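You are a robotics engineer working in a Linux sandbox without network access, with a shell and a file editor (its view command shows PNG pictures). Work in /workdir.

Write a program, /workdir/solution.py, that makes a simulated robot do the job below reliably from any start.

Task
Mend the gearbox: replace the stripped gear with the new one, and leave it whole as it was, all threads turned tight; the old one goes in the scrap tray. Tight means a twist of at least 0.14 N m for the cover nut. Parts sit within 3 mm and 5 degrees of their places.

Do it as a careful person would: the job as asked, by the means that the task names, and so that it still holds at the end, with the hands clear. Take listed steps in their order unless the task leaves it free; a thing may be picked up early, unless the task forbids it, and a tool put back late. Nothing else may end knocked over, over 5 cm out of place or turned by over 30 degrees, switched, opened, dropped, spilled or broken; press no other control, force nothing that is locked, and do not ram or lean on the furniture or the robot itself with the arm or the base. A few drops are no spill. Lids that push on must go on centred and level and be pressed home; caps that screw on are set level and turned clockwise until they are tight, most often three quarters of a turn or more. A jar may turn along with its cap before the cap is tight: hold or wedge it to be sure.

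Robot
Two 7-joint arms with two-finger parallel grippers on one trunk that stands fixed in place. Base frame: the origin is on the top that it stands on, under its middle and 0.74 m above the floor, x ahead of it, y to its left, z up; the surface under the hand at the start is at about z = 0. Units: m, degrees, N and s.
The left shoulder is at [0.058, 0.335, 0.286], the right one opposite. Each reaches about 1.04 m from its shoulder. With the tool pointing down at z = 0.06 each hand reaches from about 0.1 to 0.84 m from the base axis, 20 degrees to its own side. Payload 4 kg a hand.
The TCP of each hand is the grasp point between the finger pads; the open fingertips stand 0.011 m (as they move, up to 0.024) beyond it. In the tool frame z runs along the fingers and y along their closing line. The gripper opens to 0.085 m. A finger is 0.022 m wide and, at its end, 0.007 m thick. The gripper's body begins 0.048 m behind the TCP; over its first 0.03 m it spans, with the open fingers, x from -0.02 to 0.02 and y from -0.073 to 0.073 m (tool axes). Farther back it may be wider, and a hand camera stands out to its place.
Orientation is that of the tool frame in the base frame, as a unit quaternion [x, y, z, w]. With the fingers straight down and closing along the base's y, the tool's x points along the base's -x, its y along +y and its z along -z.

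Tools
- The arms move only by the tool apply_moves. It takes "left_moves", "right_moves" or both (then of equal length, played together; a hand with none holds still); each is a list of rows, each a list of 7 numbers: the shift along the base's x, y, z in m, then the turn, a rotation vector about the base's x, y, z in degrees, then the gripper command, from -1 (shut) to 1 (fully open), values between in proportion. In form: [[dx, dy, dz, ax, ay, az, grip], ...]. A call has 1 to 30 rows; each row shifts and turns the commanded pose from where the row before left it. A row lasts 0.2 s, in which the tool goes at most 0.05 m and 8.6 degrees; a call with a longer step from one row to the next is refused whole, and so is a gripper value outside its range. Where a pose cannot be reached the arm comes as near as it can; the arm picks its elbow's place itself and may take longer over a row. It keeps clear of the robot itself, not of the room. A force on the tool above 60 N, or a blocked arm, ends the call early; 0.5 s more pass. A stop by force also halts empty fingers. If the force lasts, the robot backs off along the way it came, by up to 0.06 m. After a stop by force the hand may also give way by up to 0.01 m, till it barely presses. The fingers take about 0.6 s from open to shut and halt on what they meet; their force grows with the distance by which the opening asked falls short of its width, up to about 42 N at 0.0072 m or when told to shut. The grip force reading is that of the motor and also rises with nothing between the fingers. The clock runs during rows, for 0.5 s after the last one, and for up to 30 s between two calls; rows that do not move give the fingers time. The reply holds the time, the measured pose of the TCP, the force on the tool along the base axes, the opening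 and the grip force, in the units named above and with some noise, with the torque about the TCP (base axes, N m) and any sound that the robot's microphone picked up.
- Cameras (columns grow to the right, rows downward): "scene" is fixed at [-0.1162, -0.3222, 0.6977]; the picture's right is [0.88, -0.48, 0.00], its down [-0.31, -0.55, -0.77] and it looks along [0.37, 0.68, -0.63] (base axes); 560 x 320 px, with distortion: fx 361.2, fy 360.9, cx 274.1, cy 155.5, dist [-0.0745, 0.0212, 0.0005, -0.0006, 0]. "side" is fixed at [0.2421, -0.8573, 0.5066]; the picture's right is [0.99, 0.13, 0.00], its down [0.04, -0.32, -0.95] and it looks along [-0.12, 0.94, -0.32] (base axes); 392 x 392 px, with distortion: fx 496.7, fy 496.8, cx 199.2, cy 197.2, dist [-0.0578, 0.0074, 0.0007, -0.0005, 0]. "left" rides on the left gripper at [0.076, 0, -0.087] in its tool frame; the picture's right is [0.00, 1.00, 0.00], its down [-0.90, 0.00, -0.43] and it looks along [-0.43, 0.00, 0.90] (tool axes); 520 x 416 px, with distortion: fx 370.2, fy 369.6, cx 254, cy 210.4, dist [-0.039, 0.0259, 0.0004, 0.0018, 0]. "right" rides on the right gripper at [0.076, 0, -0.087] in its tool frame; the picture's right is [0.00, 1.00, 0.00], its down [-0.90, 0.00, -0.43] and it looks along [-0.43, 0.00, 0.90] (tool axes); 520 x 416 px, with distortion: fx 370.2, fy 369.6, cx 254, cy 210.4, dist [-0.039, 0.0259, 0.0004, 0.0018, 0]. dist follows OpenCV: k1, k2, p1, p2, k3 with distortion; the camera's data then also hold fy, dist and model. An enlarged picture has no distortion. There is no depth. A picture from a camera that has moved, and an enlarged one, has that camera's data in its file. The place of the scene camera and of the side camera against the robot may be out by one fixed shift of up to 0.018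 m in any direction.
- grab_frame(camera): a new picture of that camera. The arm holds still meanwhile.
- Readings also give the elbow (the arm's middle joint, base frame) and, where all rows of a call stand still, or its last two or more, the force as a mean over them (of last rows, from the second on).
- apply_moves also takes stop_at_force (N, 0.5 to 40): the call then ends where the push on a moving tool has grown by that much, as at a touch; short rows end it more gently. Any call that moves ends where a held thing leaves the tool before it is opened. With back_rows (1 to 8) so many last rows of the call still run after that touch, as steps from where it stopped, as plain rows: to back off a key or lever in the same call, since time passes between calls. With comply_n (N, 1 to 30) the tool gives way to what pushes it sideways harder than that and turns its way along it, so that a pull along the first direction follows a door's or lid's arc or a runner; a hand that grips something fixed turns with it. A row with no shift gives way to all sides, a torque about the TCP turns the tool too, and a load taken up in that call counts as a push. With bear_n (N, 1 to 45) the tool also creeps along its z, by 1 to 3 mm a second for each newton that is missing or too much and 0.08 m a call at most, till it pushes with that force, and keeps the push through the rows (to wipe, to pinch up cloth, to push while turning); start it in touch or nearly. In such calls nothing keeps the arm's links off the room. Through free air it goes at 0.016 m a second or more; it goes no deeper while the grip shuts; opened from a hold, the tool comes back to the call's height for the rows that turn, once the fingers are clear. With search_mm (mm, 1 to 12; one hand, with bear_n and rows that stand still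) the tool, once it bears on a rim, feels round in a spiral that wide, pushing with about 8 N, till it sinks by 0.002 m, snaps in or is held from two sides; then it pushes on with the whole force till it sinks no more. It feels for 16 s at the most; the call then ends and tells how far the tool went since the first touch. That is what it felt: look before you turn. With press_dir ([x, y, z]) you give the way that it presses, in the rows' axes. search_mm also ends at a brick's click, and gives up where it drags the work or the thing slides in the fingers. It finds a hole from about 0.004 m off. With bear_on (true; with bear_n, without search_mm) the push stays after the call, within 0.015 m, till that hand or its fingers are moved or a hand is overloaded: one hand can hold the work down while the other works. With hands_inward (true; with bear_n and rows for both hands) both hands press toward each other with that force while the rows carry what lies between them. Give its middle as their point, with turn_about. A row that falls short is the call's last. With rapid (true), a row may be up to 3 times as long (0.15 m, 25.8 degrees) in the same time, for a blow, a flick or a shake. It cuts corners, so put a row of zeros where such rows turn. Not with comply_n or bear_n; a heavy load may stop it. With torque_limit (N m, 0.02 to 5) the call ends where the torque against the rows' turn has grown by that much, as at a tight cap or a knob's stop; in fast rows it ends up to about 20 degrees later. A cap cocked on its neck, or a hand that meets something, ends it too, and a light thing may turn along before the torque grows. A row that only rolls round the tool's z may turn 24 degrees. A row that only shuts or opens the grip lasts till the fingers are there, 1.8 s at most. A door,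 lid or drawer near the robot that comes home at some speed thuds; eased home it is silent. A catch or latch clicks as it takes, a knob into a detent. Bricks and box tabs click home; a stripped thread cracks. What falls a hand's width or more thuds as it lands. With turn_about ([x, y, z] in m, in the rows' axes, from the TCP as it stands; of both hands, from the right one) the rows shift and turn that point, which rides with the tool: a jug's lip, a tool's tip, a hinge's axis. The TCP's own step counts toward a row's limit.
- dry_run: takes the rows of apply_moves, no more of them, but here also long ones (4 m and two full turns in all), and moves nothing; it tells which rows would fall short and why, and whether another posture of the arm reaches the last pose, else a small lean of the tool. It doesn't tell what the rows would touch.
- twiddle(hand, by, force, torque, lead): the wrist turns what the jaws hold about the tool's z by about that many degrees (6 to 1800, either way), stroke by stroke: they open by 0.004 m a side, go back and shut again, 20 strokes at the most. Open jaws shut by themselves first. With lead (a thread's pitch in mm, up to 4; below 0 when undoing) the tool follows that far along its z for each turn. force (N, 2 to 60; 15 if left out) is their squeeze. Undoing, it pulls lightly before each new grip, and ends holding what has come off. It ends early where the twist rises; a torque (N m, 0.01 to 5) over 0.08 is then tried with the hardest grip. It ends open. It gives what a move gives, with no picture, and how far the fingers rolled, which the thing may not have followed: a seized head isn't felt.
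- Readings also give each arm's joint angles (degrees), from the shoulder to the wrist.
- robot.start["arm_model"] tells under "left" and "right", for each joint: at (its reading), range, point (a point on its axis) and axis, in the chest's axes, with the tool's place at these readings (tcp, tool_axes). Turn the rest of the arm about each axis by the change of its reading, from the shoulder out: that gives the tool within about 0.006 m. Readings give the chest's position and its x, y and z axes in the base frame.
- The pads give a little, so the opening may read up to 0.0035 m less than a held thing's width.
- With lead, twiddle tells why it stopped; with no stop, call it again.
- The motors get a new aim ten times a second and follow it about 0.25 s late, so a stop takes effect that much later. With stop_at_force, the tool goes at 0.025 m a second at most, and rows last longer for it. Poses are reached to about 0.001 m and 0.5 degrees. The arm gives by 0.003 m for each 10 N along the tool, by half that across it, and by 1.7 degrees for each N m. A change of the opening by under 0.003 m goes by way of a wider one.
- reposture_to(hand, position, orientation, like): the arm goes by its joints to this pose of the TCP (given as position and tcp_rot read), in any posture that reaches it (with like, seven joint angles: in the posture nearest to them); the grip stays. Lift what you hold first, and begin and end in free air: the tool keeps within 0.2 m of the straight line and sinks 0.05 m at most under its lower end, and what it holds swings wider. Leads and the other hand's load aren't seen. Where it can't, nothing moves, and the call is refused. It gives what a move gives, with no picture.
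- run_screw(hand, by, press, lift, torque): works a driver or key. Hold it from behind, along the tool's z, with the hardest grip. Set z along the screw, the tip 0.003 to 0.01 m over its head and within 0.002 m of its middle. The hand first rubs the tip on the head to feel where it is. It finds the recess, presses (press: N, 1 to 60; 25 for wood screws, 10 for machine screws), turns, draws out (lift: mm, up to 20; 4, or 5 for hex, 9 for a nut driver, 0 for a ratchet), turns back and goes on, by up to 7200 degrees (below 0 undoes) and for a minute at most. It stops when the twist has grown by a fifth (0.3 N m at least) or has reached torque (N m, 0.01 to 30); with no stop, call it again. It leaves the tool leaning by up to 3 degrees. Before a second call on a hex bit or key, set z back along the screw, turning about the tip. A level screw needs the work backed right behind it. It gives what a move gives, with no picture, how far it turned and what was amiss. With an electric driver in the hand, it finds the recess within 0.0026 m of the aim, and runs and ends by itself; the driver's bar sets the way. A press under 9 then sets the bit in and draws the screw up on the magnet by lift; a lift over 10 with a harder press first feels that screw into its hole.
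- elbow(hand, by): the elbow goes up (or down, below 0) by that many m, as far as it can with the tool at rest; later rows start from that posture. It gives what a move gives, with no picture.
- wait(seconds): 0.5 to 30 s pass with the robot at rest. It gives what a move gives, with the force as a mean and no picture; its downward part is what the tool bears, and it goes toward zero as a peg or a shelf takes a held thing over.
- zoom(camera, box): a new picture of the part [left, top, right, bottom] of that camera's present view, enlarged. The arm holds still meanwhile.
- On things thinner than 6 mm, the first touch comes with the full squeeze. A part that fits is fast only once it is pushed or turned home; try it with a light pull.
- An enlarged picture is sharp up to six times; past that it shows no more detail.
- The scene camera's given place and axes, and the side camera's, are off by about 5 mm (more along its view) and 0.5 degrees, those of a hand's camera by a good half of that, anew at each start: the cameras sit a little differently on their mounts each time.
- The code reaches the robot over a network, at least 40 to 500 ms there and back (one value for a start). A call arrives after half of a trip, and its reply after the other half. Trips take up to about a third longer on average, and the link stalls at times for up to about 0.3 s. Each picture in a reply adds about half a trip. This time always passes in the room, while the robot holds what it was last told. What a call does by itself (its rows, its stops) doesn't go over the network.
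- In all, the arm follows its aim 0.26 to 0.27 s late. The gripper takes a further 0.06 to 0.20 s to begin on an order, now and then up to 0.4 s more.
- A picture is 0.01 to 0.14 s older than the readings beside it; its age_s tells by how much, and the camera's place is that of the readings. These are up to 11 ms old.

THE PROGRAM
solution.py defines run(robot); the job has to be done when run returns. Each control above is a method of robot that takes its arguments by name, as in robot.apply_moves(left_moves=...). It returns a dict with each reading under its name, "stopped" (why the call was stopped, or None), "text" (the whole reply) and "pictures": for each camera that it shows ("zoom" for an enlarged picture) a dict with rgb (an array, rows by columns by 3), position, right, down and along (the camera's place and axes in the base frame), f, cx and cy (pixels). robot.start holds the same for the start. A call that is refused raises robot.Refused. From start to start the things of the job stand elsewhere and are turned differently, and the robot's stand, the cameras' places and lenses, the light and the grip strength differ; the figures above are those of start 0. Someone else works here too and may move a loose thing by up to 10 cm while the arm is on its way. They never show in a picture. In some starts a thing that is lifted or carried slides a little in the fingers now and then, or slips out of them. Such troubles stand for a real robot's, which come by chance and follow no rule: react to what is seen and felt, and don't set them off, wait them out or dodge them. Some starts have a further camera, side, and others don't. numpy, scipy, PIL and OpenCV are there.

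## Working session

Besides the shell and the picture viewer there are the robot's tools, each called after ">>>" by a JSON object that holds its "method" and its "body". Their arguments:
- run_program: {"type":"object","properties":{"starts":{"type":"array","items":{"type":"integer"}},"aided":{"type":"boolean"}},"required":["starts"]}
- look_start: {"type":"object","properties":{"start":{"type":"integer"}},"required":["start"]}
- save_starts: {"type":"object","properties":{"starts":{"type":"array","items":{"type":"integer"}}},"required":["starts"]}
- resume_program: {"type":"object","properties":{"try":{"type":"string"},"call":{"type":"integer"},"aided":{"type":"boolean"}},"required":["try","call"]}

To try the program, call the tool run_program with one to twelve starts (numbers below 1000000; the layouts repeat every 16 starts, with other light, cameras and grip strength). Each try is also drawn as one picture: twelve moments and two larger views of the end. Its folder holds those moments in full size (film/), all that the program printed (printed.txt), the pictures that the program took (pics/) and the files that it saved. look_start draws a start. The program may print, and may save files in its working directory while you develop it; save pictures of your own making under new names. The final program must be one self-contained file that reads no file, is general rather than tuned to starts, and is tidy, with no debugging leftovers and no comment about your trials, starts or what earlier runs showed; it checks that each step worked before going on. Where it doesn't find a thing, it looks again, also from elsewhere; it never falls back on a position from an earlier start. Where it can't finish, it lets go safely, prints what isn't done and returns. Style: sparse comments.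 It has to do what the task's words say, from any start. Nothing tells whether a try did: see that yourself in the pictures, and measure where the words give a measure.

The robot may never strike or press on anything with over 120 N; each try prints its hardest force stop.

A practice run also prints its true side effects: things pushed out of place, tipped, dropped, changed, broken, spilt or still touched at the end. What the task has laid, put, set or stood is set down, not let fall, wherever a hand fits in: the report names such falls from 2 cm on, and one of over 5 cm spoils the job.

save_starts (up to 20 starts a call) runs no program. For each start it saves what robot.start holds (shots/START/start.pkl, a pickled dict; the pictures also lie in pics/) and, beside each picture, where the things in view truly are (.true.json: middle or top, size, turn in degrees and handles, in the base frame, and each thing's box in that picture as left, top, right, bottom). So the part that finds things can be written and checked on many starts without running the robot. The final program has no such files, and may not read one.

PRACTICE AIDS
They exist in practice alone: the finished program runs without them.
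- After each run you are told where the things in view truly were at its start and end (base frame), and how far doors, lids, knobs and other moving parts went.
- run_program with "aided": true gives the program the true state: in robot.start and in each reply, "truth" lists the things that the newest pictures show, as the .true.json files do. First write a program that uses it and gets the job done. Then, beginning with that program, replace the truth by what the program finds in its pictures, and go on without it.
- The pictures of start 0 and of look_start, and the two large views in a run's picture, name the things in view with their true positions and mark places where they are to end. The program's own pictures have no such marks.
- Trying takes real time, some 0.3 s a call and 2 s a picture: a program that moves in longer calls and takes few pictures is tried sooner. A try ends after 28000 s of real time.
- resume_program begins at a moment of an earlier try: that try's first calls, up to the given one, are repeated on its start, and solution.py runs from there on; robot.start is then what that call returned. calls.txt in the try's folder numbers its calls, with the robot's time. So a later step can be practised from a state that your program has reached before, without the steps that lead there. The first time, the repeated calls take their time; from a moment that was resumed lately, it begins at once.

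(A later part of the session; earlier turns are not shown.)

```bash
cd /workdir && for s in 1 2; do sed -n '/# press/,$p' runs/028_start$s/log.txt | grep -e bear -e '^#' -e app3 | sed 's/forme\[.*t0//' | cut -c1-200; done
```

```text
# press 0.012
9 app14 t24.4 [159.0 229.7 99.6] y-149.9 l0.4 F[-1.7, 2.5, 43.4] M[-0.15, -0.03, -0.08] w13.4 g3 bear=45,comp=1.5 
10 app14 t28.0 [159.7 230.4 99.6] y-163.8 l-0.1 F[2.1, 3.6, 43.3] M[-0.02, 0.01, 0.17] w13.4 g3 bear=45,comp=1.5 nut[160, 228, 69] y-101 t0 
11 app14 t31.6 [160.4 230.5 99.8] y-177.7 l-0.3 F[1.2, 4.7, 43.9] M[0.02, -0.08, 0.2] w13.6 g2 bear=45,comp=1.5 nut[160, 228, 69] y-102 t0 
12 app3 t33.1 [160.4 228.3 100.5] y-178.0 l-0.4 F[0.3, 0.0, 0.9] M[-0.02, -0.01, -0.02] w11.5 g0  stopped in row 3 (right hand): the held thing left the tool; the commanded pose is now the measured on
# press 0.012
17 app14 t41.9 [159.5 229.2 99.9] y-150.1 l0.1 F[-0.6, 1.3, 43.8] M[-0.08, 0.0, -0.13] w12.9 g2 bear=45,comp=1.5 
18 app14 t45.5 [160.3 229.9 99.8] y-163.8 l-0.0 F[0.5, 2.9, 46.3] M[-0.07, -0.06, 0.18] w13.2 g3 bear=45,comp=1.5 nut[160, 228, 69] y-103 t0 
19 app14 t49.1 [160.9 229.8 99.9] y-177.8 l-0.6 F[1.9, 2.7, 45.9] M[-0.1, -0.11, 0.27] w13.6 g3 bear=45,comp=1.5 nut[160, 227, 69] y-104 t0 
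20 app3 t50.6 [160.3 228.1 100.7] y-178.3 l-0.6 F[-0.7, 0.4, 0.9] M[0.01, 0.04, 0.0] w11.8 g0  nut[160, 228, 69] y-104 t0 stopped in row 3 (right hand): the held thing left the tool; the commanded pos
# press 0.012
25 app14 t59.9 [158.7 224.6 65.2] y-149.8 l-0.4 F[0.8, 8.4, 3.9] M[-0.05, 0.02, 0.02] w82.9 g0 bear=45,comp=1.5 spind[160, 172, 57] y-90 t0 strip[160, 197, 46] y-90 t1 
26 app14 t63.5 [162.0 226.6 45.9] y-161.3 l-2.0 F[1.9, 2.9, 44.3] M[-0.39, 0.26, 1.42] w89.8 g0 bear=45,comp=1.5 strip[160, 197, 46] y-87 t2 
27 app14 t67.0 [165.8 226.3 45.3] y-172.4 l-5.5 F[6.0, 5.5, 44.5] M[-0.2, 0.23, 2.59] w89.9 g0 bear=45,comp=1.5 spind[159, 173, 57] y-90 t3 strip[160, 197, 47] y-82 t2 
28 app3 t68.4 [167.7 225.5 47.4] y-176.4 l-5.6 F[12.6, 23.3, 4.6] M[-0.23, 0.35, 0.57] w87.9 g0  spind[158, 173, 57] y-91 t4 cover[159, 190, 58] y-92 t0 nut[160, 227, 69] y-105 t0 strip[159, 197, 47] 
# press 0.012
36 app14 t90.9 [170.4 230.2 98.3] y-151.0 l-1.8 F[0.8, 1.2, 44.5] M[0.1, 0.28, 0.0] w16.7 g12 bear=45,comp=1.5 
37 app14 t94.5 [171.1 227.8 97.6] y-164.5 l-4.3 F[2.6, -2.3, 44.3] M[0.14, 0.13, 0.27] w18.6 g16 bear=45,comp=1.5 cover[159, 190, 58] y-92 t0 nut[160, 228, 69] y-104 t0 
38 app14 t98.1 [170.7 224.3 97.2] y-178.4 l-5.5 F[2.6, -5.1, 43.0] M[0.25, 0.13, 0.29] w19.6 g17 bear=45,comp=1.5 nut[160, 228, 69] y-105 t0 
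39 app3 t99.7 [170.6 221.1 99.5] y-179.1 l-5.4 F[0.3, -0.5, 2.5] M[-0.02, 0.0, 0.03] w10.6 g0  stopped in row 3 (right hand): the held thing left the tool; the commanded pose is now the measured one
# press 0.012
9 app14 t23.8 [158.4 230.1 99.6] y-150.3 l0.2 F[-2.2, 2.6, 42.9] M[-0.2, -0.09, -0.03] w13.2 g3 bear=45,comp=1.5 
10 app14 t27.4 [159.7 230.8 99.1] y-163.5 l0.2 F[0.2, 4.2, 44.2] M[-0.33, -0.11, 0.15] w15.3 g6 bear=45 nut[160, 228, 69] y-101 t0 
11 app14 t30.9 [162.0 230.0 99.3] y-177.9 l-0.6 F[2.4, 3.2, 46.2] M[-0.42, -0.07, 0.24] w16.7 g9 bear=45 nut[160, 228, 69] y-103 t0 
12 app3 t32.7 [160.6 229.4 100.5] y-178.4 l-0.4 F[-0.5, 0.0, 1.0] M[0.01, 0.01, -0.01] w11.5 g0  stopped in row 3 (right hand): the held thing left the tool; the commanded pose is now the measured one
# press 0.012
17 app14 t41.2 [160.0 229.2 100.0] y-150.3 l0.0 F[-0.4, 2.8, 44.5] M[-0.1, 0.0, -0.06] w12.3 g2 bear=45,comp=1.5 
18 app14 t44.7 [160.7 229.7 99.7] y-163.8 l-0.2 F[0.7, 1.5, 45.5] M[-0.08, -0.01, 0.23] w12.9 g2 bear=45 nut[160, 228, 69] y-104 t0 
19 app14 t48.3 [161.2 229.2 99.6] y-178.0 l-0.5 F[0.7, 0.8, 44.6] M[-0.05, -0.05, 0.21] w13.0 g2 bear=45 
20 app3 t49.9 [160.2 226.9 100.6] y-178.7 l-0.2 F[0.7, -0.5, -0.3] M[0.01, 0.01, -0.01] w11.4 g0  nut[160, 228, 69] y-105 t0 stopped in row 3 (right hand): the held thing left the tool; the commanded 
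# press 0.012
24 app14 t57.5 [158.7 229.2 99.8] y-150.0 l0.3 F[0.0, 0.9, 44.8] M[-0.09, -0.08, -0.02] w12.6 g2 bear=45,comp=1.5 nut[160, 228, 69] y-105 t0 
25 app14 t61.1 [159.7 229.4 99.7] y-163.3 l0.0 F[1.0, 3.2, 43.0] M[-0.05, -0.03, 0.18] w12.6 g2 bear=45 
26 app14 t64.6 [160.2 229.1 99.6] y-177.5 l-0.5 F[1.1, 0.4, 44.9] M[-0.05, -0.11, 0.24] w13.3 g3 bear=45 nut[160, 228, 69] y-106 t0 
27 app3 t66.2 [159.8 227.0 100.4] y-177.9 l-0.6 F[-0.4, -0.4, 1.8] M[0.03, 0.02, 0.02] w11.8 g0  stopped in row 3 (right hand): the held thing left the tool; the commanded pose is now the measured one
# press 0.012
31 app14 t74.1 [159.1 229.1 99.8] y-150.1 l0.4 F[-2.0, 0.5, 44.9] M[-0.11, -0.04, 0.01] w12.8 g2 bear=45,comp=1.5 
32 app14 t77.7 [160.3 229.1 99.9] y-163.4 l-0.2 F[-0.1, 2.7, 46.5] M[-0.13, -0.07, 0.15] w12.8 g2 bear=45 nut[160, 228, 69] y-107 t0 
33 app14 t81.2 [160.8 229.0 99.9] y-177.6 l-0.6 F[1.4, 0.6, 45.4] M[-0.08, -0.09, 0.2] w13.1 g3 bear=45 nut[160, 228, 69] y-108 t0 
34 app3 t82.9 [160.5 227.5 100.4] y-178.0 l-0.7 F[0.8, 0.5, 1.6] M[0.01, 0.01, 0.02] w12.1 g0  stopped in row 3 (right hand): the held thing left the tool; the commanded pose is now the measured one
```

```bash
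cd /workdir; ls dev runs | head -120; wc -l dev/*.py; cat dev/base.py
```

```text
dev:
base.py
e1.py
e10.py
e11.py
e12.py
e13.py
e14.py
e15.py
e16.py
e17.py
e18.py
e19.py
e2.py
e20.py
e21.py
e3.py
e4.py
e5.py
e6.py
e7.py
e8.py
e9.py
job0.py
lib0.py
mk.sh
mont.py
motion0.py
pk.py
s1.py
sight_aided.py
trace.py

runs:
002_start13
003_start13
004_start13
005_start13
006_start13
007_start13
008_start13
009_start13
010_start13
011_start13
012_start13
013_start13
014_start13
015_start13
016_start13
017_start13
018_start13
019_start0
019_start1
019_start2
019_start3
019_start4
019_start5
020_start1
021_start0
021_start1
022_start1
022_start2
023_start2
024_start2
025_start1
025_start2
026_start0
026_start2
027_start0
027_start5
028_start1
028_start2
  261 dev/base.py
   13 dev/e1.py
   19 dev/e10.py
   38 dev/e11.py
   12 dev/e12.py
   19 dev/e13.py
   63 dev/e14.py
   20 dev/e15.py
   10 dev/e16.py
   21 dev/e17.py
   23 dev/e18.py
   24 dev/e19.py
   28 dev/e2.py
   17 dev/e20.py
   12 dev/e21.py
   16 dev/e3.py
    6 dev/e4.py
   12 dev/e5.py
   13 dev/e6.py
   30 dev/e7.py
   18 dev/e8.py
   18 dev/e9.py
  352 dev/job0.py
   95 dev/lib0.py
   13 dev/mont.py
  133 dev/motion0.py
   12 dev/pk.py
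   17 dev/s1.py
   33 dev/sight_aided.py
   52 dev/trace.py
 1400 total
import math
from dataclasses import dataclass

import cv2
import numpy as np
from scipy.spatial.transform import Rotation

UP = np.array([0.0, 0.0, 1.0])
DOWN = np.diag([-1.0, 1.0, -1.0])
CELL = 0.002
MAP_LOW = np.array([-0.16, -0.3])
MAP_SHAPE = (330, 480)
HUB = np.array([0.19, 0.12])


class Trouble(Exception):
    pass


@dataclass(frozen=True)
class Part:
    name: str
    height: float
    radius: float
    width: float
    tips: float
    opening: float
    seat: tuple


NUT = Part("nut", 0.014, 0.01, 0.02, 0.002, 0.028, (0.038, 0.0, 0.062))
COVER = Part("cover", 0.008, 0.055, 0.054, 0.001, 0.066, (0.0, 0.0, 0.054))
SPINDLE = Part("spindle", 0.059, 0.0145, 0.01, 0.037, 0.021, (-0.017, 0.0, 0.027))
OLD_GEAR = Part("stripped gear", 0.048, 0.018, 0.012, 0.03, 0.022, (0.007, 0.0, 0.022))
NEW_GEAR = Part("new gear", 0.048, 0.018, 0.012, 0.03, 0.022, (0.007, 0.0, 0.022))
COVER_SIZE = (0.096, 0.054)
TRAY_SIZE = (0.1, 0.085)
TRAY_FLOOR, TRAY_RIM = 0.004, 0.025
RIM, STUD_TOP = 0.054, 0.071
PITCH = 0.001


def turn(vector):
    return Rotation.from_rotvec(vector, degrees=True).as_matrix()


def attitude(yaw, lean=0.0):
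    return turn([0, 0, yaw]) @ DOWN @ turn([0, lean, 0])


def wrap(angle, period=360.0):
    return (angle + period / 2) % period - period / 2


class Frame:
    def __init__(self, p=(0, 0, 0), R=None):
        self.p = np.array(p, float)
        self.R = np.eye(3) if R is None else np.array(R, float)

    @classmethod
    def upright(cls, p, heading=0.0):
        return cls(p, turn([0, 0, heading]))

    @classmethod
    def of_hand(cls, pose):
        return cls(pose[:3], attitude(*pose[3:]))

    def __call__(self, points):
        return np.asarray(points, float) @ self.R.T + self.p

    def __mul__(self, other):
        return Frame(self(other.p), self.R @ other.R)

    def inverse(self):
        return Frame(-self.p @ self.R, self.R.T)

    @property
    def heading(self):
        return math.degrees(math.atan2(self.R[1, 0], self.R[0, 0]))

    @property
    def tilt(self):
        return math.degrees(math.acos(np.clip(self.R[2, 2], -1, 1)))


def block(x, y, z, step=0.005):
    axes = [np.linspace(a, b, int(abs(b - a) / step) + 2) for a, b in (x, y, z)]
    return np.stack(np.meshgrid(*axes), -1).reshape(-1, 3)


def ring(radius, z, count=24):
    a = np.arange(count) * 2 * np.pi / count
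    return np.stack([radius * np.cos(a), radius * np.sin(a), np.full(count, z)], 1)


def tip_reach(width):
    return float(np.interp(width, [0.02, 0.03, 0.04, 0.054, 0.07, 0.085],
                           [0.0243, 0.0237, 0.0224, 0.0201, 0.0164, 0.0112]))


def hand_points(width):
    tip, half = tip_reach(width), width / 2
    side = np.vstack([block((-0.011, 0.011), (half, half + 0.007), (tip - 0.006, tip), 0.006),
                      block((-0.011, 0.011), (half, half + 0.014), (tip - 0.035, tip - 0.011), 0.012),
                      block((-0.02, 0.02), (half, half + 0.03), (tip - 0.055, tip - 0.042), 0.014),
                      block((-0.02, 0.02), (0.0, 0.064 + 0.1 * width), (-0.08, -0.05), 0.016)])
    camera = [block((0.03, 0.1), (-0.025, 0.025), (-0.12, -0.08), 0.025),
              block((0.03, 0.085), (-0.048, 0.048), (-0.17, -0.14), 0.03)]
    wrist = [ring(0.047, -z, 16) for z in np.arange(0.08, 0.37, 0.04)]
    return np.vstack([side, side * [1, -1, 1]] + camera + wrist)


def part_points(part):
    if part is COVER:
        return block((-0.048, 0.048), (-0.027, 0.027), (0, 0.008), 0.009)
    lift = 0.0 if part is NUT else 0.012
    return np.vstack([ring(part.radius, lift, 12), ring(0.003, 0.0, 4), ring(0.005, part.height, 4)])


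class Terrain:
    """Heights of all that stands on the bench."""
    XY = MAP_LOW + CELL * np.stack(np.indices(MAP_SHAPE), -1)

    def __init__(self, height=None):
        self.height = np.zeros(MAP_SHAPE, np.float32) if height is None else height.copy()
        self.grown = {}

    @classmethod
    def inside(cls, frame, size):
        return (np.abs((cls.XY - frame.p[:2]) @ turn([0, 0, frame.heading])[:2, :2]) <= np.array(size) / 2).all(-1)

    @classmethod
    def within(cls, centre, radius):
        return np.linalg.norm(cls.XY - centre[:2], axis=-1) <= radius

    def add(self, cells, top):
        self.height[cells] = np.maximum(self.height[cells], top)
        self.grown = {}

    def gap(self, points, margin):
        n = 2 * round(margin / CELL) + 1
        if n not in self.grown:
            self.grown[n] = cv2.dilate(self.height, cv2.getStructuringElement(cv2.MORPH_ELLIPSE, (n, n)))
        index = np.clip(np.rint((points[..., :2] - MAP_LOW) / CELL).astype(int), 0, np.array(MAP_SHAPE) - 1)
        return (points[..., 2] - self.grown[n][index[..., 0], index[..., 1]]).min(-1)


class Arm:
    """The right arm. A pose is x, y, z, yaw and lean; the yaw counts on past half a turn."""

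    def __init__(self, robot):
        self.robot, self.reply = robot, robot.start
        self.command, self.aim = 1.0, self.frame
        self.left_model = robot.start["arm_model"]["left"]
        self.left_base = np.array(self.left_model["point"][0][:2])
        self.left_turn = robot.start["left_joint angles"][0]

    @property
    def frame(self):
        return Frame(self.reply["right_position"], Rotation.from_quat(self.reply["right_tcp_rot"]).as_matrix())

    @property
    def pose(self):
        return self.pose_of(self.frame)

    @property
    def width(self):
        return self.reply["right_grip_width"]

    @property
    def force(self):
        return np.array(self.reply["right_contact_force"])

    def pose_of(self, frame):
        guess = self.reply["right_joint angles"][6] - 100.0
        yaw = guess + wrap(math.degrees(math.atan2(-frame.R[0, 1], frame.R[1, 1])) - guess)
        return np.r_[frame.p, yaw, math.degrees(math.atan2(frame.R[2, 0], -frame.R[2, 2]))]

    def row(self, shift=(0, 0, 0), roll=0.0):
        return [*shift, 0, 0, roll, self.command]

    def play(self, rows, **options):
        rows = np.array(rows, float)
        self.reply = self.robot.apply_moves(right_moves=rows.tolist(), **options)
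        for row in rows:
            self.aim = Frame(self.aim.p + row[:3], turn(row[3:6]) @ self.aim.R)
        off = self.aim.inverse() * self.frame
        astray = np.linalg.norm(off.p) > 0.012 or Rotation.from_matrix(off.R).magnitude() > 0.08
        if self.reply["stopped"] or "bear_n" in options or astray:
            self.aim = self.frame
        return self.reply["stopped"]

    def set_opening(self, width):
        self.command = float(np.clip(width / 0.0425 - 1, -1, 1))

    def grip(self, width):
        self.set_opening(width)
        self.play([self.row()])

    def rows_through(self, poses, step, angle=8.0, roll=22.0):
        rows, last, R = [], self.pose_of(self.aim), self.aim.R
        slant = Rotation.from_matrix(attitude(*last[3:]).T @ R).as_rotvec(degrees=True)
        for pose in poses:
            d = np.asarray(pose, float) - last
            if rows and np.abs(d).max() < 1e-6:
                continue
            rolling = rows and np.abs(d[[0, 1, 2, 4]]).max() < 1e-6 and abs(last[4]) < 1e-6
            n = max(np.linalg.norm(d[:3]) / step, (np.hypot(*d[3:]) + np.linalg.norm(slant)) / (roll if rolling else angle))
            n = max(1, math.ceil(n))
            for k in range(1, n + 1):
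                Q = attitude(*(last + d * k / n)[3:]) @ turn(slant * (1 - k / n))
                rows.append([*(d[:3] / n), *Rotation.from_matrix(Q @ R.T).as_rotvec(degrees=True), self.command])
                R = Q
            last, slant = last + d, np.zeros(3)
        return rows

    def follow(self, poses, step=0.03, **options):
        rows = self.rows_through(poses, step)
        for k in range(0, len(rows), 30):
            if self.play(rows[k:k + 30], **options):
                return self.reply["stopped"]
        return None

    def shift(self, by, step=0.01, **options):
        n = int(np.clip(math.ceil(np.linalg.norm(by) / step), 1, 30))
        return self.play([self.row(np.array(by) / n)] * n, **options)

    def settle(self, pose, tolerance=0.0007, tries=4):
        for _ in range(tries):
            error = pose[:3] - self.frame.p
            if np.linalg.norm(error * [1, 1, 0.6]) < tolerance:
                return
            self.shift(0.7 * error)

    def reaches(self, poses):
        rows = self.rows_through(poses, 1.0, 60.0, 90.0)
        try:
            return "fall short" not in self.robot.dry_run(right_moves=np.array(rows, float).tolist())["text"]
        except self.robot.Refused:
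            return False

    def left_away(self, target):
        """Folds the left arm and points it away from the target."""
        away = self.left_base - target[:2]
        goal = -float(np.clip(math.degrees(math.atan2(away[1], away[0])) % 360, 85, 170))
        if abs(goal - self.left_turn) < 12:
            return
        model = self.left_model
        for angle in np.linspace(self.left_turn, goal, math.ceil(abs(goal - self.left_turn) / 45) + 1)[1:]:
            joints = [float(angle), 15, 0, 80, 0, 85, -90]
            tool = Frame(self.reply["chest position"])
            for at, point, axis, value in zip(model["at"], model["point"], model["axis"], joints):
                Q = turn(np.array(axis) / np.linalg.norm(axis) * (value - at))
                tool = tool * Frame(point - Q @ point, Q)
            tool = tool * Frame(model["tcp"], np.array(model["tool_axes"]).T)
            try:
                self.reply = self.robot.reposture_to(hand="left", position=tool.p.tolist(), like=joints,
                                                     orientation=Rotation.from_matrix(tool.R).as_quat().tolist())
            except self.robot.Refused:
                return
            self.left_turn = float(angle)
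```

```bash
cd /workdir; cat dev/job0.py; cat dev/sight_aided.py; cat dev/trace.py
```

```text
class Job:
    def __init__(self, robot):
        self.robot = robot
        self.arm = Arm(robot)
        self.sight = Sight(robot, self.arm)
        self.places, self.load, self.grasp = {}, None, None
        self.box = self.tray = self.bench = None

    def seat(self, part):
        return self.box * Frame(part.seat)

    def terrain(self, without=None):
        ground = Terrain(self.bench)
        ground.add(ground.within(self.arm.left_base, 0.05), 0.5)
        ground.add(ground.within(np.zeros(2), 0.055), 0.13)
        ground.add(ground.inside(self.box, (0.14, 0.07)), 0.03)
        housing = ground.inside(self.box, (0.094, 0.052))
        ground.add(housing & ~ground.inside(self.box * Frame([-0.008, 0, 0]), (0.07, 0.045)), RIM)
        ground.add(housing, 0.042)
        ground.add(ground.within(self.box([-0.036, -0.035, 0]), 0.01), 0.055)
        if without is not NUT:
            ground.add(ground.within(self.box(NUT.seat), 0.003), STUD_TOP)
        ground.add(ground.inside(self.tray, TRAY_SIZE) & ~ground.inside(self.tray, np.array(TRAY_SIZE) - 0.016), TRAY_RIM)
        for part, frame in self.places.items():
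            if part is without or part is self.load:
                continue
            if part is COVER:
                ground.add(ground.inside(frame, COVER_SIZE), frame.p[2] + part.height)
            else:
                ground.add(ground.within(frame.p, part.radius), frame.p[2] + min(part.height, 0.021))
                ground.add(ground.within(frame.p, part.width / 2), frame.p[2] + part.height)
        return ground

    def body(self):
        points = hand_points(self.arm.width)
        return points if self.load is None else np.vstack([points, self.grasp(part_points(self.load))])

    def route(self, goal, then=()):
        """Poses that lead up, across and down to the goal, clear of all things and within reach."""
        here, ground, body = self.arm.pose, self.terrain(), self.body()
        leans = [here[4], goal[4]]
        shapes = [[], [[*HUB, here[3], here[4]], [*HUB, here[3], 0], [*HUB, goal[3], 0], [*HUB, goal[3], goal[4]]], [[*HUB, *goal[3:]]]]
        if abs(goal[3] - here[3]) > 100 and leans == [0, 0]:
            shapes.reverse()
        for shape in shapes:
            legs = np.array([here[[0, 1, 3, 4]], *shape, goal[[0, 1, 3, 4]]], float)
            samples = np.vstack([np.linspace(a, b, 2 + int(max(np.abs(b - a)[:2].max() / 0.008, np.abs(b - a)[2:].max() / 6)))
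                                 for a, b in zip(legs, legs[1:])])
            swept = np.array([body @ attitude(*s[2:]).T + [s[0], s[1], 0] for s in samples])
            for level in np.arange(max(here[2], goal[2]), 0.36, 0.01):
                if ground.gap(swept + level * UP, 0.006).min() > 0.007:
                    poses = [np.insert(leg, 2, level) for leg in legs] + [goal]
                    if self.arm.reaches(poses + list(then)):
                        return poses
                    break
        return None

    def travel(self, poses):
        if poses is None:
            raise Trouble("no way there")
        if self.arm.follow(poses):
            raise Trouble("stopped on the way")

    def attitudes(self, leans, yaws=None):
        now = self.arm.pose[3]
        yaws = sorted(range(-285, -59, 15), key=lambda yaw: abs(yaw - now) + 0.5 * abs(yaw + 240)) if yaws is None else yaws
        return [(yaw, lean) for lean in leans for yaw in yaws]

    def grip_pose(self, part, frame, yaw, lean):
        depth = (part.height - part.tips) / 2
        return np.r_[frame([0, 0, part.tips + depth]) - attitude(yaw, lean)[:, 2] * (tip_reach(part.width) - depth), yaw, lean]

    def cover_yaws(self, heading):
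        return sorted((yaw for yaw in heading + 180 * np.arange(-3, 2) if -290 < yaw < -55), key=lambda yaw: abs(yaw - self.arm.pose[3]))

    def plan_grip(self, part, frame, leans):
        ground = self.terrain(part)
        fingers = np.vstack([hand_points(part.opening), hand_points(part.width)])
        for yaw, lean in self.attitudes(leans, self.cover_yaws(frame.heading) if part is COVER else None):
            pose = self.grip_pose(part, frame, yaw, lean)
            if ground.gap(Frame.of_hand(pose)(fingers), 0.002) > 0.0003 or part in (COVER, NUT):
                top = frame.p[2] + part.height
                if part is COVER and frame.p[2] > 0.04: top = 0.07
                hover = pose + [0, 0, top + 0.012 - frame.p[2] - part.tips, 0, 0]
                poses = self.route(hover, [pose])
                if poses:
                    return pose, poses
        raise Trouble(f"the {part.name} is out of reach")

    def make_room(self, point):
        if np.linalg.norm(point[:2] - self.arm.left_base) < 0.22:
            self.arm.left_away(point)

    def pick(self, part, leans=(0, -15, -25, 15)):
        arm = self.arm
        note('== pick', part.name)
        arm.grip(part.opening)
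        for _ in range(5):
            frame = self.places[part]
            self.make_room(frame.p)
            pose, poses = self.plan_grip(part, frame, leans)
            self.travel(poses)
            arm.settle(poses[-1], 0.002)
            seen = self.sight.look(part, frame)
            self.places[part] = seen
            if seen.tilt > 10: raise Trouble(part.name + ' lies')
            if np.linalg.norm(seen.p - frame.p) > 0.004:
                note('MOVED', part.name, 1000 * (seen.p - frame.p)); continue
            if part is COVER: pose[3] += wrap(seen.heading - pose[3], 180)
            pose = self.grip_pose(part, seen, *pose[3:])
            arm.settle(np.r_[pose[:2], arm.pose[2], pose[3:]], 0.001)
            if arm.follow([pose], 0.005, stop_at_force=4):
                arm.shift([0, 0, 0.03]); continue
            arm.settle(pose)
            arm.grip(0.0)
            if abs(arm.width - part.width) < 0.003:
                self.load, self.grasp = part, arm.frame.inverse() * seen
                self.grasp.p[1] = 0
                self.sight.held(part, self.grasp)
                return
            arm.grip(part.opening); arm.shift([0, 0, 0.03])
        raise Trouble("no grip on " + part.name)

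    def check_load(self):
        part = self.load
        if self.arm.width < part.width - 0.004:
            self.load = None
            self.sight.pic('lost ' + part.name); self.robot.wait(seconds=1); self.sight.pic('lost ' + part.name)
            self.places[part] = self.sight.true(part)
            note('LOST', part.name, self.places[part].p, self.places[part].tilt); print('LOST', part.name, TR.truth[part.name])
            raise Trouble("lost " + part.name)

    def draw(self, by):
        if self.arm.shift([0, 0, by], 0.004, stop_at_force=10):
            raise Trouble("it sticks")
        self.check_load()

    def hold_pose(self, target, yaw):
        up = self.grasp.R[:, 2]
        lean = math.degrees(math.atan2(up[0], -up[2]))
        return np.r_[target - attitude(yaw, lean) @ self.grasp.p, yaw, lean]

    def bring(self, target, above):
        part, arm = self.load, self.arm
        note('== bring', part.name, target.p)
        self.make_room(target.p)
        ground = self.terrain()
        fingers = hand_points(part.opening)
        yaws = None
        if part is COVER:
            offset = (Frame(R=attitude(0, 0)) * self.grasp).heading
            yaws = [yaw for yaw in target.heading - offset + 360 * np.arange(-2, 2) if -300 < yaw < -55]
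        for yaw, _ in self.attitudes([0], yaws):
            pose = self.hold_pose(target.p, yaw)
            if ground.gap(Frame.of_hand(pose)(fingers), 0.002) > 0.0003 or part in (COVER, NUT):
                poses = self.route(pose + [0, 0, above, 0, 0], [pose])
                if poses:
                    break
        else:
            raise Trouble("no way to bring the " + part.name)
        self.travel(poses)
        self.check_load()
        self.grasp = self.sight.held(part, self.grasp)
        self.sight.pic('over ' + part.name)
        return yaw

    def short_of(self, target):
        return self.arm.frame(self.grasp.p)[2] - target.p[2]

    def lower(self, target, yaw, entry, press=False):
        arm = self.arm
        arm.follow([self.hold_pose(target.p + UP * (entry + 0.003), yaw)], 0.005, stop_at_force=4)
        if not arm.reply['stopped']:
            arm.settle(self.hold_pose(target.p + UP * (entry + 0.003), yaw), 0.0004)
            self.check_load()
            arm.shift([0, 0, -self.short_of(target) - 0.003], 0.002, stop_at_force=3)
        if press or self.short_of(target) > 0.0015:
            arm.play([arm.row()] * 12, bear_n=5, comply_n=1.5)
        self.check_load()
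        note('short', 1000 * self.short_of(target))
        return abs(self.short_of(target)) < 0.002

    def release(self, target):
        part, arm = self.load, self.arm
        arm.grip(part.opening)
        self.load, self.places[part] = None, target
        arm.shift([0, 0, part.height - part.tips + 0.012])
        self.places[part] = self.sight.look(part, target)
        note('released', part.name, 1000 * (self.places[part].p - target.p), self.places[part].tilt, wrap(self.places[part].heading - target.heading))

    def put(self, target, above, entry, press=False):
        part = self.load
        for _ in range(3):
            yaw = self.bring(target, above)
            if self.lower(target, yaw, entry, press):
                return self.release(target)
            self.draw(above - self.short_of(target))
        raise Trouble("does not seat: " + part.name)

    def free_spot(self):
        part = self.load
        ground = self.terrain()
        ground.add(ground.within(self.places[NEW_GEAR].p, 0.035), 0.05)
        ground.add(ground.inside(self.tray, TRAY_SIZE), TRAY_RIM)
        spots = block((-0.02, 0.32), (-0.14, 0.44), (0, 0), 0.01)[::2]
        found = []
        for yaw in range(-270, -89, 45 if part is NUT else 15):
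            hand = Frame.of_hand(self.hold_pose(np.zeros(3), yaw))
            thing = (hand * self.grasp)(part_points(part))
            near = spots[ground.gap(spots[:, None] + thing, 0.008) > -0.002]
            points = np.vstack([hand(hand_points(part.opening + 0.01)), thing]) + 0.003 * UP
            room = sum(ground.gap(near[:, None] + points, margin) > 0 for margin in (0.006, 0.012, 0.018, 0.024))
            cost = np.linalg.norm(near - self.box.p, axis=1) - 0.03 * room + abs(yaw - self.arm.pose[3]) * 0.0003
            cost += 2 * np.maximum(0, 0.2 - np.linalg.norm(near[:, :2] - self.arm.left_base, axis=1))
            found += [(c, yaw, *s) for c, s, r in zip(cost, near, room) if r]
        tried = []
        for _, yaw, *spot in sorted(found):
            if len(tried) < 25 and all(np.linalg.norm(np.array(spot) - s) > 0.025 or abs(yaw - y) > 30 for s, y in tried):
                tried.append((spot, yaw))
                pose = self.hold_pose(np.array(spot), yaw)
                if self.route(pose + [0, 0, 0.03, 0, 0], [pose]):
                    return Frame.upright(spot, (Frame.of_hand(pose) * self.grasp).heading)
        raise Trouble("no room for the " + part.name)

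    def yaw_span(self, pose):
        ends = []
        for options in (range(-285, -180, 15), range(-75, -181, -15)):
            ends.append(next((yaw for yaw in options if self.arm.reaches([np.r_[pose[:3], yaw, 0]])), pose[3]))
        note('span', ends)
        return ends[0], min(ends[1], ends[0] + 192)

    def over_nut(self, foot, yaw):
        return self.grip_pose(NUT, Frame([*self.box(NUT.seat)[:2], foot]), yaw, 0)

    def stroke(self, angle, rise, step=24.0, **options):
        n = math.ceil(abs(angle) / step)
        return [self.arm.row((0, 0, rise / n), angle / n)] * n

    def undo_nut(self):
        arm, foot = self.arm, NUT.seat[2]
        note('== undo')
        arm.grip(NUT.opening)
        self.travel(self.route(self.over_nut(foot + 0.026, -210)))
        low, high = self.yaw_span(self.over_nut(foot, -210))
        arm.follow([self.over_nut(foot + 0.026, low)]); arm.settle(self.over_nut(foot + 0.026, low), 0.001)
        if arm.follow([self.over_nut(foot, low)], 0.005, stop_at_force=4):
            raise Trouble("the fingers met something beside the nut")
        turned, rise = 0.0, (high - low) / 360 * PITCH
        while turned < 3600:
            arm.settle(self.over_nut(foot, low), 0.0008)
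            arm.set_opening(0.0)
            arm.play([arm.row()] + self.stroke(high - low, rise, 8 if turned == 0 else 24))
            if abs(arm.width - NUT.width) > 0.003:
                raise Trouble("no hold on the nut")
            turned += high - low
            foot = min(foot + rise, 0.068)
            if turned > 1900 and not arm.shift([0, 0, 0.005], 0.001, stop_at_force=4):
                self.load, self.grasp = NUT, Frame([0, 0, tip_reach(NUT.width) + NUT.tips], DOWN)
                self.sight.held(NUT, self.grasp)
                note('turned', turned)
                return turned
            arm.set_opening(NUT.opening)
            arm.play([arm.row(), arm.row((0, 0, self.over_nut(foot, low)[2] - arm.pose[2]))] + self.stroke(low - high, 0))
        raise Trouble("the nut does not come off")

    def tighten_nut(self, turns):
        arm, foot = self.arm, 0.068
        note('== tighten')
        low, high = self.yaw_span(self.over_nut(foot, -210))
        turned, sink = 0.0, (high - low) / 360 * PITCH
        while turned < turns + 200:
            arm.set_opening(NUT.opening)
            arm.play([arm.row(), arm.row((0, 0, self.over_nut(foot, low)[2] - arm.pose[2]))] + self.stroke(high - arm.pose[3] + 0.01, 0))
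            arm.settle(self.over_nut(foot, high), 0.0008)
            arm.grip(0.0)
            if turned < 350:
                arm.play(self.stroke(low - high, 0, 8), bear_n=4, comply_n=2)
            else:
                arm.play(self.stroke(low - high, -sink, 24 if turned < turns - 400 else 8) + [arm.row()] * 3)
            turned += high - low
            foot = max(foot - sink, NUT.seat[2])
        arm.grip(NUT.opening); arm.settle(self.over_nut(foot, low + 60), 0.0008)
        self.sight.pic('nut tight')
        for torque in (0.15, 0.2):
            arm.reply = self.robot.twiddle(hand="right", by=60, force=40, torque=torque)
            print('twiddle', torque, arm.reply['stopped'], TR.truth['nut']['yaw'], TR.truth['cover']['yaw'])
            arm.settle(self.over_nut(foot, low + 60), 0.0008)
        arm.grip(NUT.opening); arm.shift([0, 0, 0.03])

    def fit_cover(self):
        arm, target = self.arm, self.seat(COVER)
        yaw = self.bring(target, 0.045)
        top = self.places[SPINDLE].p + UP * 0.03
        lead = Frame(target.p + 2 * np.r_[(top - self.box(SPINDLE.seat))[:2], 0], target.R)
        arm.settle(self.hold_pose(lead.p + UP * 0.036, yaw))
        arm.shift([0, 0, -0.012], 0.002, stop_at_force=3)
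        if not self.lower(target, yaw, 0.018, True):
            raise Trouble('cover does not seat')
        self.release(target)

    def survey(self):
        arm, sight = self.arm, self.sight
        arm.left_away(np.array([0.16, 0.23]))
        arm.follow([[0.25, 0.05, max(0.31, arm.pose[2]), 0, 0], [0.21, 0.08, 0.28, 0, 0], [0.21, 0.08, 0.28, -180, 0]])
        for pose in ([0.22, 0.02, 0.28, -180, 8], [0.22, 0.24, 0.28, -180, 8], [0.2, 0.12, 0.28, -255, 8]):
            arm.follow([pose]); sight.pic('survey')
        cover = sight.true(COVER)
        self.box = Frame.upright([*cover.p[:2], 0], cover.heading)
        self.tray, self.bench = sight.tray(), sight.bench()
        self.places = {part: sight.true(part) for part in (NUT, COVER, SPINDLE, OLD_GEAR, NEW_GEAR)}
        for yaw, lean, z in ((-270, 0, 0.13), (-225, -15, 0.13), (-180, 0, 0.13), (-180, 20, 0.15)):
            arm.follow([[self.box.p[0] + 0.005, self.box.p[1], z, yaw, lean]]); sight.pic('box', self.box([0, 0, 0.06]), 0.055)

    def work(self):
        self.survey()
        turns = self.undo_nut()
        self.draw(0.004)
        self.put(self.free_spot(), 0.03, 0.002)
        self.pick(COVER); self.draw(0.038)
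        self.put(self.free_spot(), 0.03, 0.002)
        self.pick(SPINDLE); self.draw(0.035)
        self.put(self.places[COVER] * Frame([NUT.seat[0], 0, 0.001]), 0.03, 0.007, True)
        self.pick(OLD_GEAR); self.draw(0.036)
        self.tray = self.sight.tray()
        self.put(self.tray * Frame([0, 0, TRAY_FLOOR]), 0.035, 0.002)
        self.pick(NEW_GEAR); self.draw(0.012)
        self.put(self.seat(NEW_GEAR), 0.05, 0.012, True)
        self.pick(SPINDLE); self.draw(0.014)
        self.put(self.seat(SPINDLE), 0.05, 0.007, True)
        self.pick(COVER); self.draw(0.012)
        self.fit_cover()
        self.pick(NUT); self.draw(0.012)
        target = self.box * Frame([NUT.seat[0], 0, 0.068])
        yaw = self.bring(target, 0.016)
        self.lower(target, yaw, 0.003, True)
        self.load = None
        self.tighten_nut(turns)
        for yaw, lean, z in ((-270, 0, 0.13), (-180, 20, 0.15)):
            self.arm.follow([[self.box.p[0] + 0.005, self.box.p[1], z, yaw, lean]]); self.sight.pic('final', self.box([0, 0, 0.06]), 0.055)


def run(robot):
    job = Job(robot)
    try:
        job.work()
    except Trouble as e:
        print('Trouble:', e)
        job.arm.grip(0.03) if job.load is None else None
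        if job.load is None:
            job.arm.shift([0, 0, 0.1]); job.arm.follow([[0.2, 0.15, 0.28, -180, 8]]); job.sight.pic('after trouble')


class Sight:
    def __init__(self, robot, arm):
        self.robot, self.arm = robot, arm
    def pic(self, tag, point=None, half=0.04):
        TR.tag = tag
        if point is None: return self.robot.grab_frame(camera='right')
        v = (self.arm.frame.inverse()(point) - [0.076, 0, -0.087]) @ np.array([[0, 1, 0], [-0.903, 0, -0.4296], [-0.4296, 0, 0.903]]).T
        u0 = 254 + 370 * v[0] / v[2]; v0 = 210 + 370 * v[1] / v[2]; h = 370 * half / v[2]
        self.robot.zoom(camera='right', box=[int(b) for b in (max(0, u0 - h * 1.25), max(0, v0 - h), min(520, u0 + h * 1.25), min(416, v0 + h))])
    def true(self, part):
        x = TR.truth.get(part.name)
        if x is None: return None
        return Frame(np.array(x['centre']) - UP * part.height / 2, turn([0, 0, x['yaw'] + 180]) @ turn([x['tilt'], 0, 0]))
    def bench(self):
        T = Terrain(); L = TR.truth['gearbox leaflet']
        loc = (T.XY - L['centre'][:2]) @ turn([0, 0, L['yaw']])[:2, :2]
        T.height = np.where((abs(loc[..., 0]) < 0.215) & (abs(loc[..., 1]) < 0.1), np.minimum(0.27, (loc[..., 1] + 0.1) * 2.0), 0).astype(np.float32)
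        for n, x in TR.truth.items():
            if n in ('gear block', 'cheek rest', 'former cheek'): T.add(T.inside(Frame.upright(x['centre'], x['yaw']), x['size'][:2]), 0.028)
        T.add(T.XY[..., 0] < -0.04, 0.01); T.add(T.XY[..., 1] < -0.12, 0.01); T.add(T.XY[..., 1] > 0.45, 0.01)
        return T.height
    def tray(self):
        x = TR.truth['tray']; return Frame.upright([*x['centre'][:2], 0], x['yaw'])
    def look(self, part, guess):
        self.pic('wide ' + part.name); self.pic('look ' + part.name, guess([0, 0, part.height / 2]), 0.06 if part is COVER else 0.035)
        return self.true(part)
    def held(self, part, guess):
        self.pic('held ' + part.name, (self.arm.frame * guess)([0, 0, part.height / 2]), 0.06 if part is COVER else 0.03)
        t = self.true(part); h = self.arm.frame.inverse() * t
        if np.linalg.norm(h.p - guess.p) > 0.0015: note('SLID', part.name, 1000 * (h.p - guess.p), 'tilt', t.tilt); return Frame([h.p[0], 0, h.p[2]], guess.R)
        return guess


import pickle, time, traceback
NAMES = {'cover nut': 'nut', 'gear cover': 'cover', 'clutch spindle': 'spindle', 'stripped gear': 'stripped gear', 'new gear': 'new gear', 'scrap tray': 'tray'}
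class Traced:
    def __init__(self, robot):
        self._r = robot; self.start = robot.start; self.Refused = robot.Refused; self.truth = {}; self.n = 0
        self.f = open('log.txt', 'w'); self.pf = open('pics.pkl', 'wb'); self.shown = {}; self.tag = ''; self.last = robot.start
        self._upd(robot.start)
    def _upd(self, r):
        t = r.get('truth') or []
        for x in (t['things'] if isinstance(t, dict) else t):
            if 'centre' in x: self.truth[NAMES.get(x['name'], x['name'])] = x
    def note(self, *a):
        self.f.write('# ' + ' '.join(str(np.round(x, 4).tolist()) if isinstance(x, (np.ndarray, float)) else str(x) for x in a) + '\n'); self.f.flush()
    def __getattr__(self, name):
        fn = getattr(self._r, name)
        def call(**k):
            self.n += 1
            try: r = fn(**k)
            except self.Refused as e:
                self.f.write('%d %s REFUSED %s\n' % (self.n, name, str(e)[:200])); raise
            self._upd(r)
            if name == 'dry_run':
                self.f.write('%d dry %s\n' % (self.n, 'no' if 'fall short' in r['text'] else 'ok')); return r
            if name in ('grab_frame', 'zoom'):
                p = dict(r['pictures']['zoom' if name == 'zoom' else k['camera']]); p['png'] = cv2.imencode('.png', p.pop('rgb'))[1]
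                p.update(n=self.n, tag=self.tag, cam=k['camera'], truth=dict(self.truth), tcp=self.last['right_position'], quat=self.last['right_tcp_rot'], w=self.last['right_grip_width'])
                pickle.dump(p, self.pf); self.pf.flush(); self.f.write('%d pic %s\n' % (self.n, self.tag)); return r
            self.last = r
            R = Rotation.from_quat(r['right_tcp_rot']).as_matrix(); g = r['right_joint angles'][6] - 100
            ch = ''
            for n_, x in self.truth.items():
                v = (x['centre'], x['yaw'], x['tilt'])
                if self.shown.get(n_) != v:
                    self.shown[n_] = v; ch += ' %s%s y%.0f t%.0f' % (n_[:5], [round(c * 1000) for c in x['centre']], x['yaw'], x['tilt'])
            extra = ' | '.join(x for x in r['text'].split('\n') if x.strip() and not x.startswith(('left_', 'right_', 'chest', 'time_s', 'truth', 'right joints', 'left joints')))
            self.f.write('%d %s t%.1f [%.1f %.1f %.1f] y%.1f l%.1f F%s M%s w%.1f g%.0f %s%s %s\n' % (self.n, name[:3] + (str(len(k['right_moves'])) if 'right_moves' in k else ''), r['time_s'], *[c * 1000 for c in r['right_position']],
                g + wrap(math.degrees(math.atan2(-R[0, 1], R[1, 1])) - g), math.degrees(math.atan2(R[2, 0], -R[2, 2])), r['right_contact_force'], r['right_moment'], r['right_grip_width'] * 1000, r['right_grasp_force'],
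                ','.join('%s=%s' % (a[:4], b) for a, b in k.items() if a not in ('right_moves', 'hand', 'position', 'orientation', 'like')), ch, extra[:260])); self.f.flush()
            return r
        return call

_run = run
def run(robot):
    global TR
    TR = Traced(robot); t0 = time.time()
    try: _run(TR)
    except Exception:
        TR.note(traceback.format_exc()); print(traceback.format_exc()[-900:])
    print('sim %.0f s, real %.0f s, %d calls' % (TR.last['time_s'], time.time() - t0, TR.n))
def note(*a): TR.note(*a)
```

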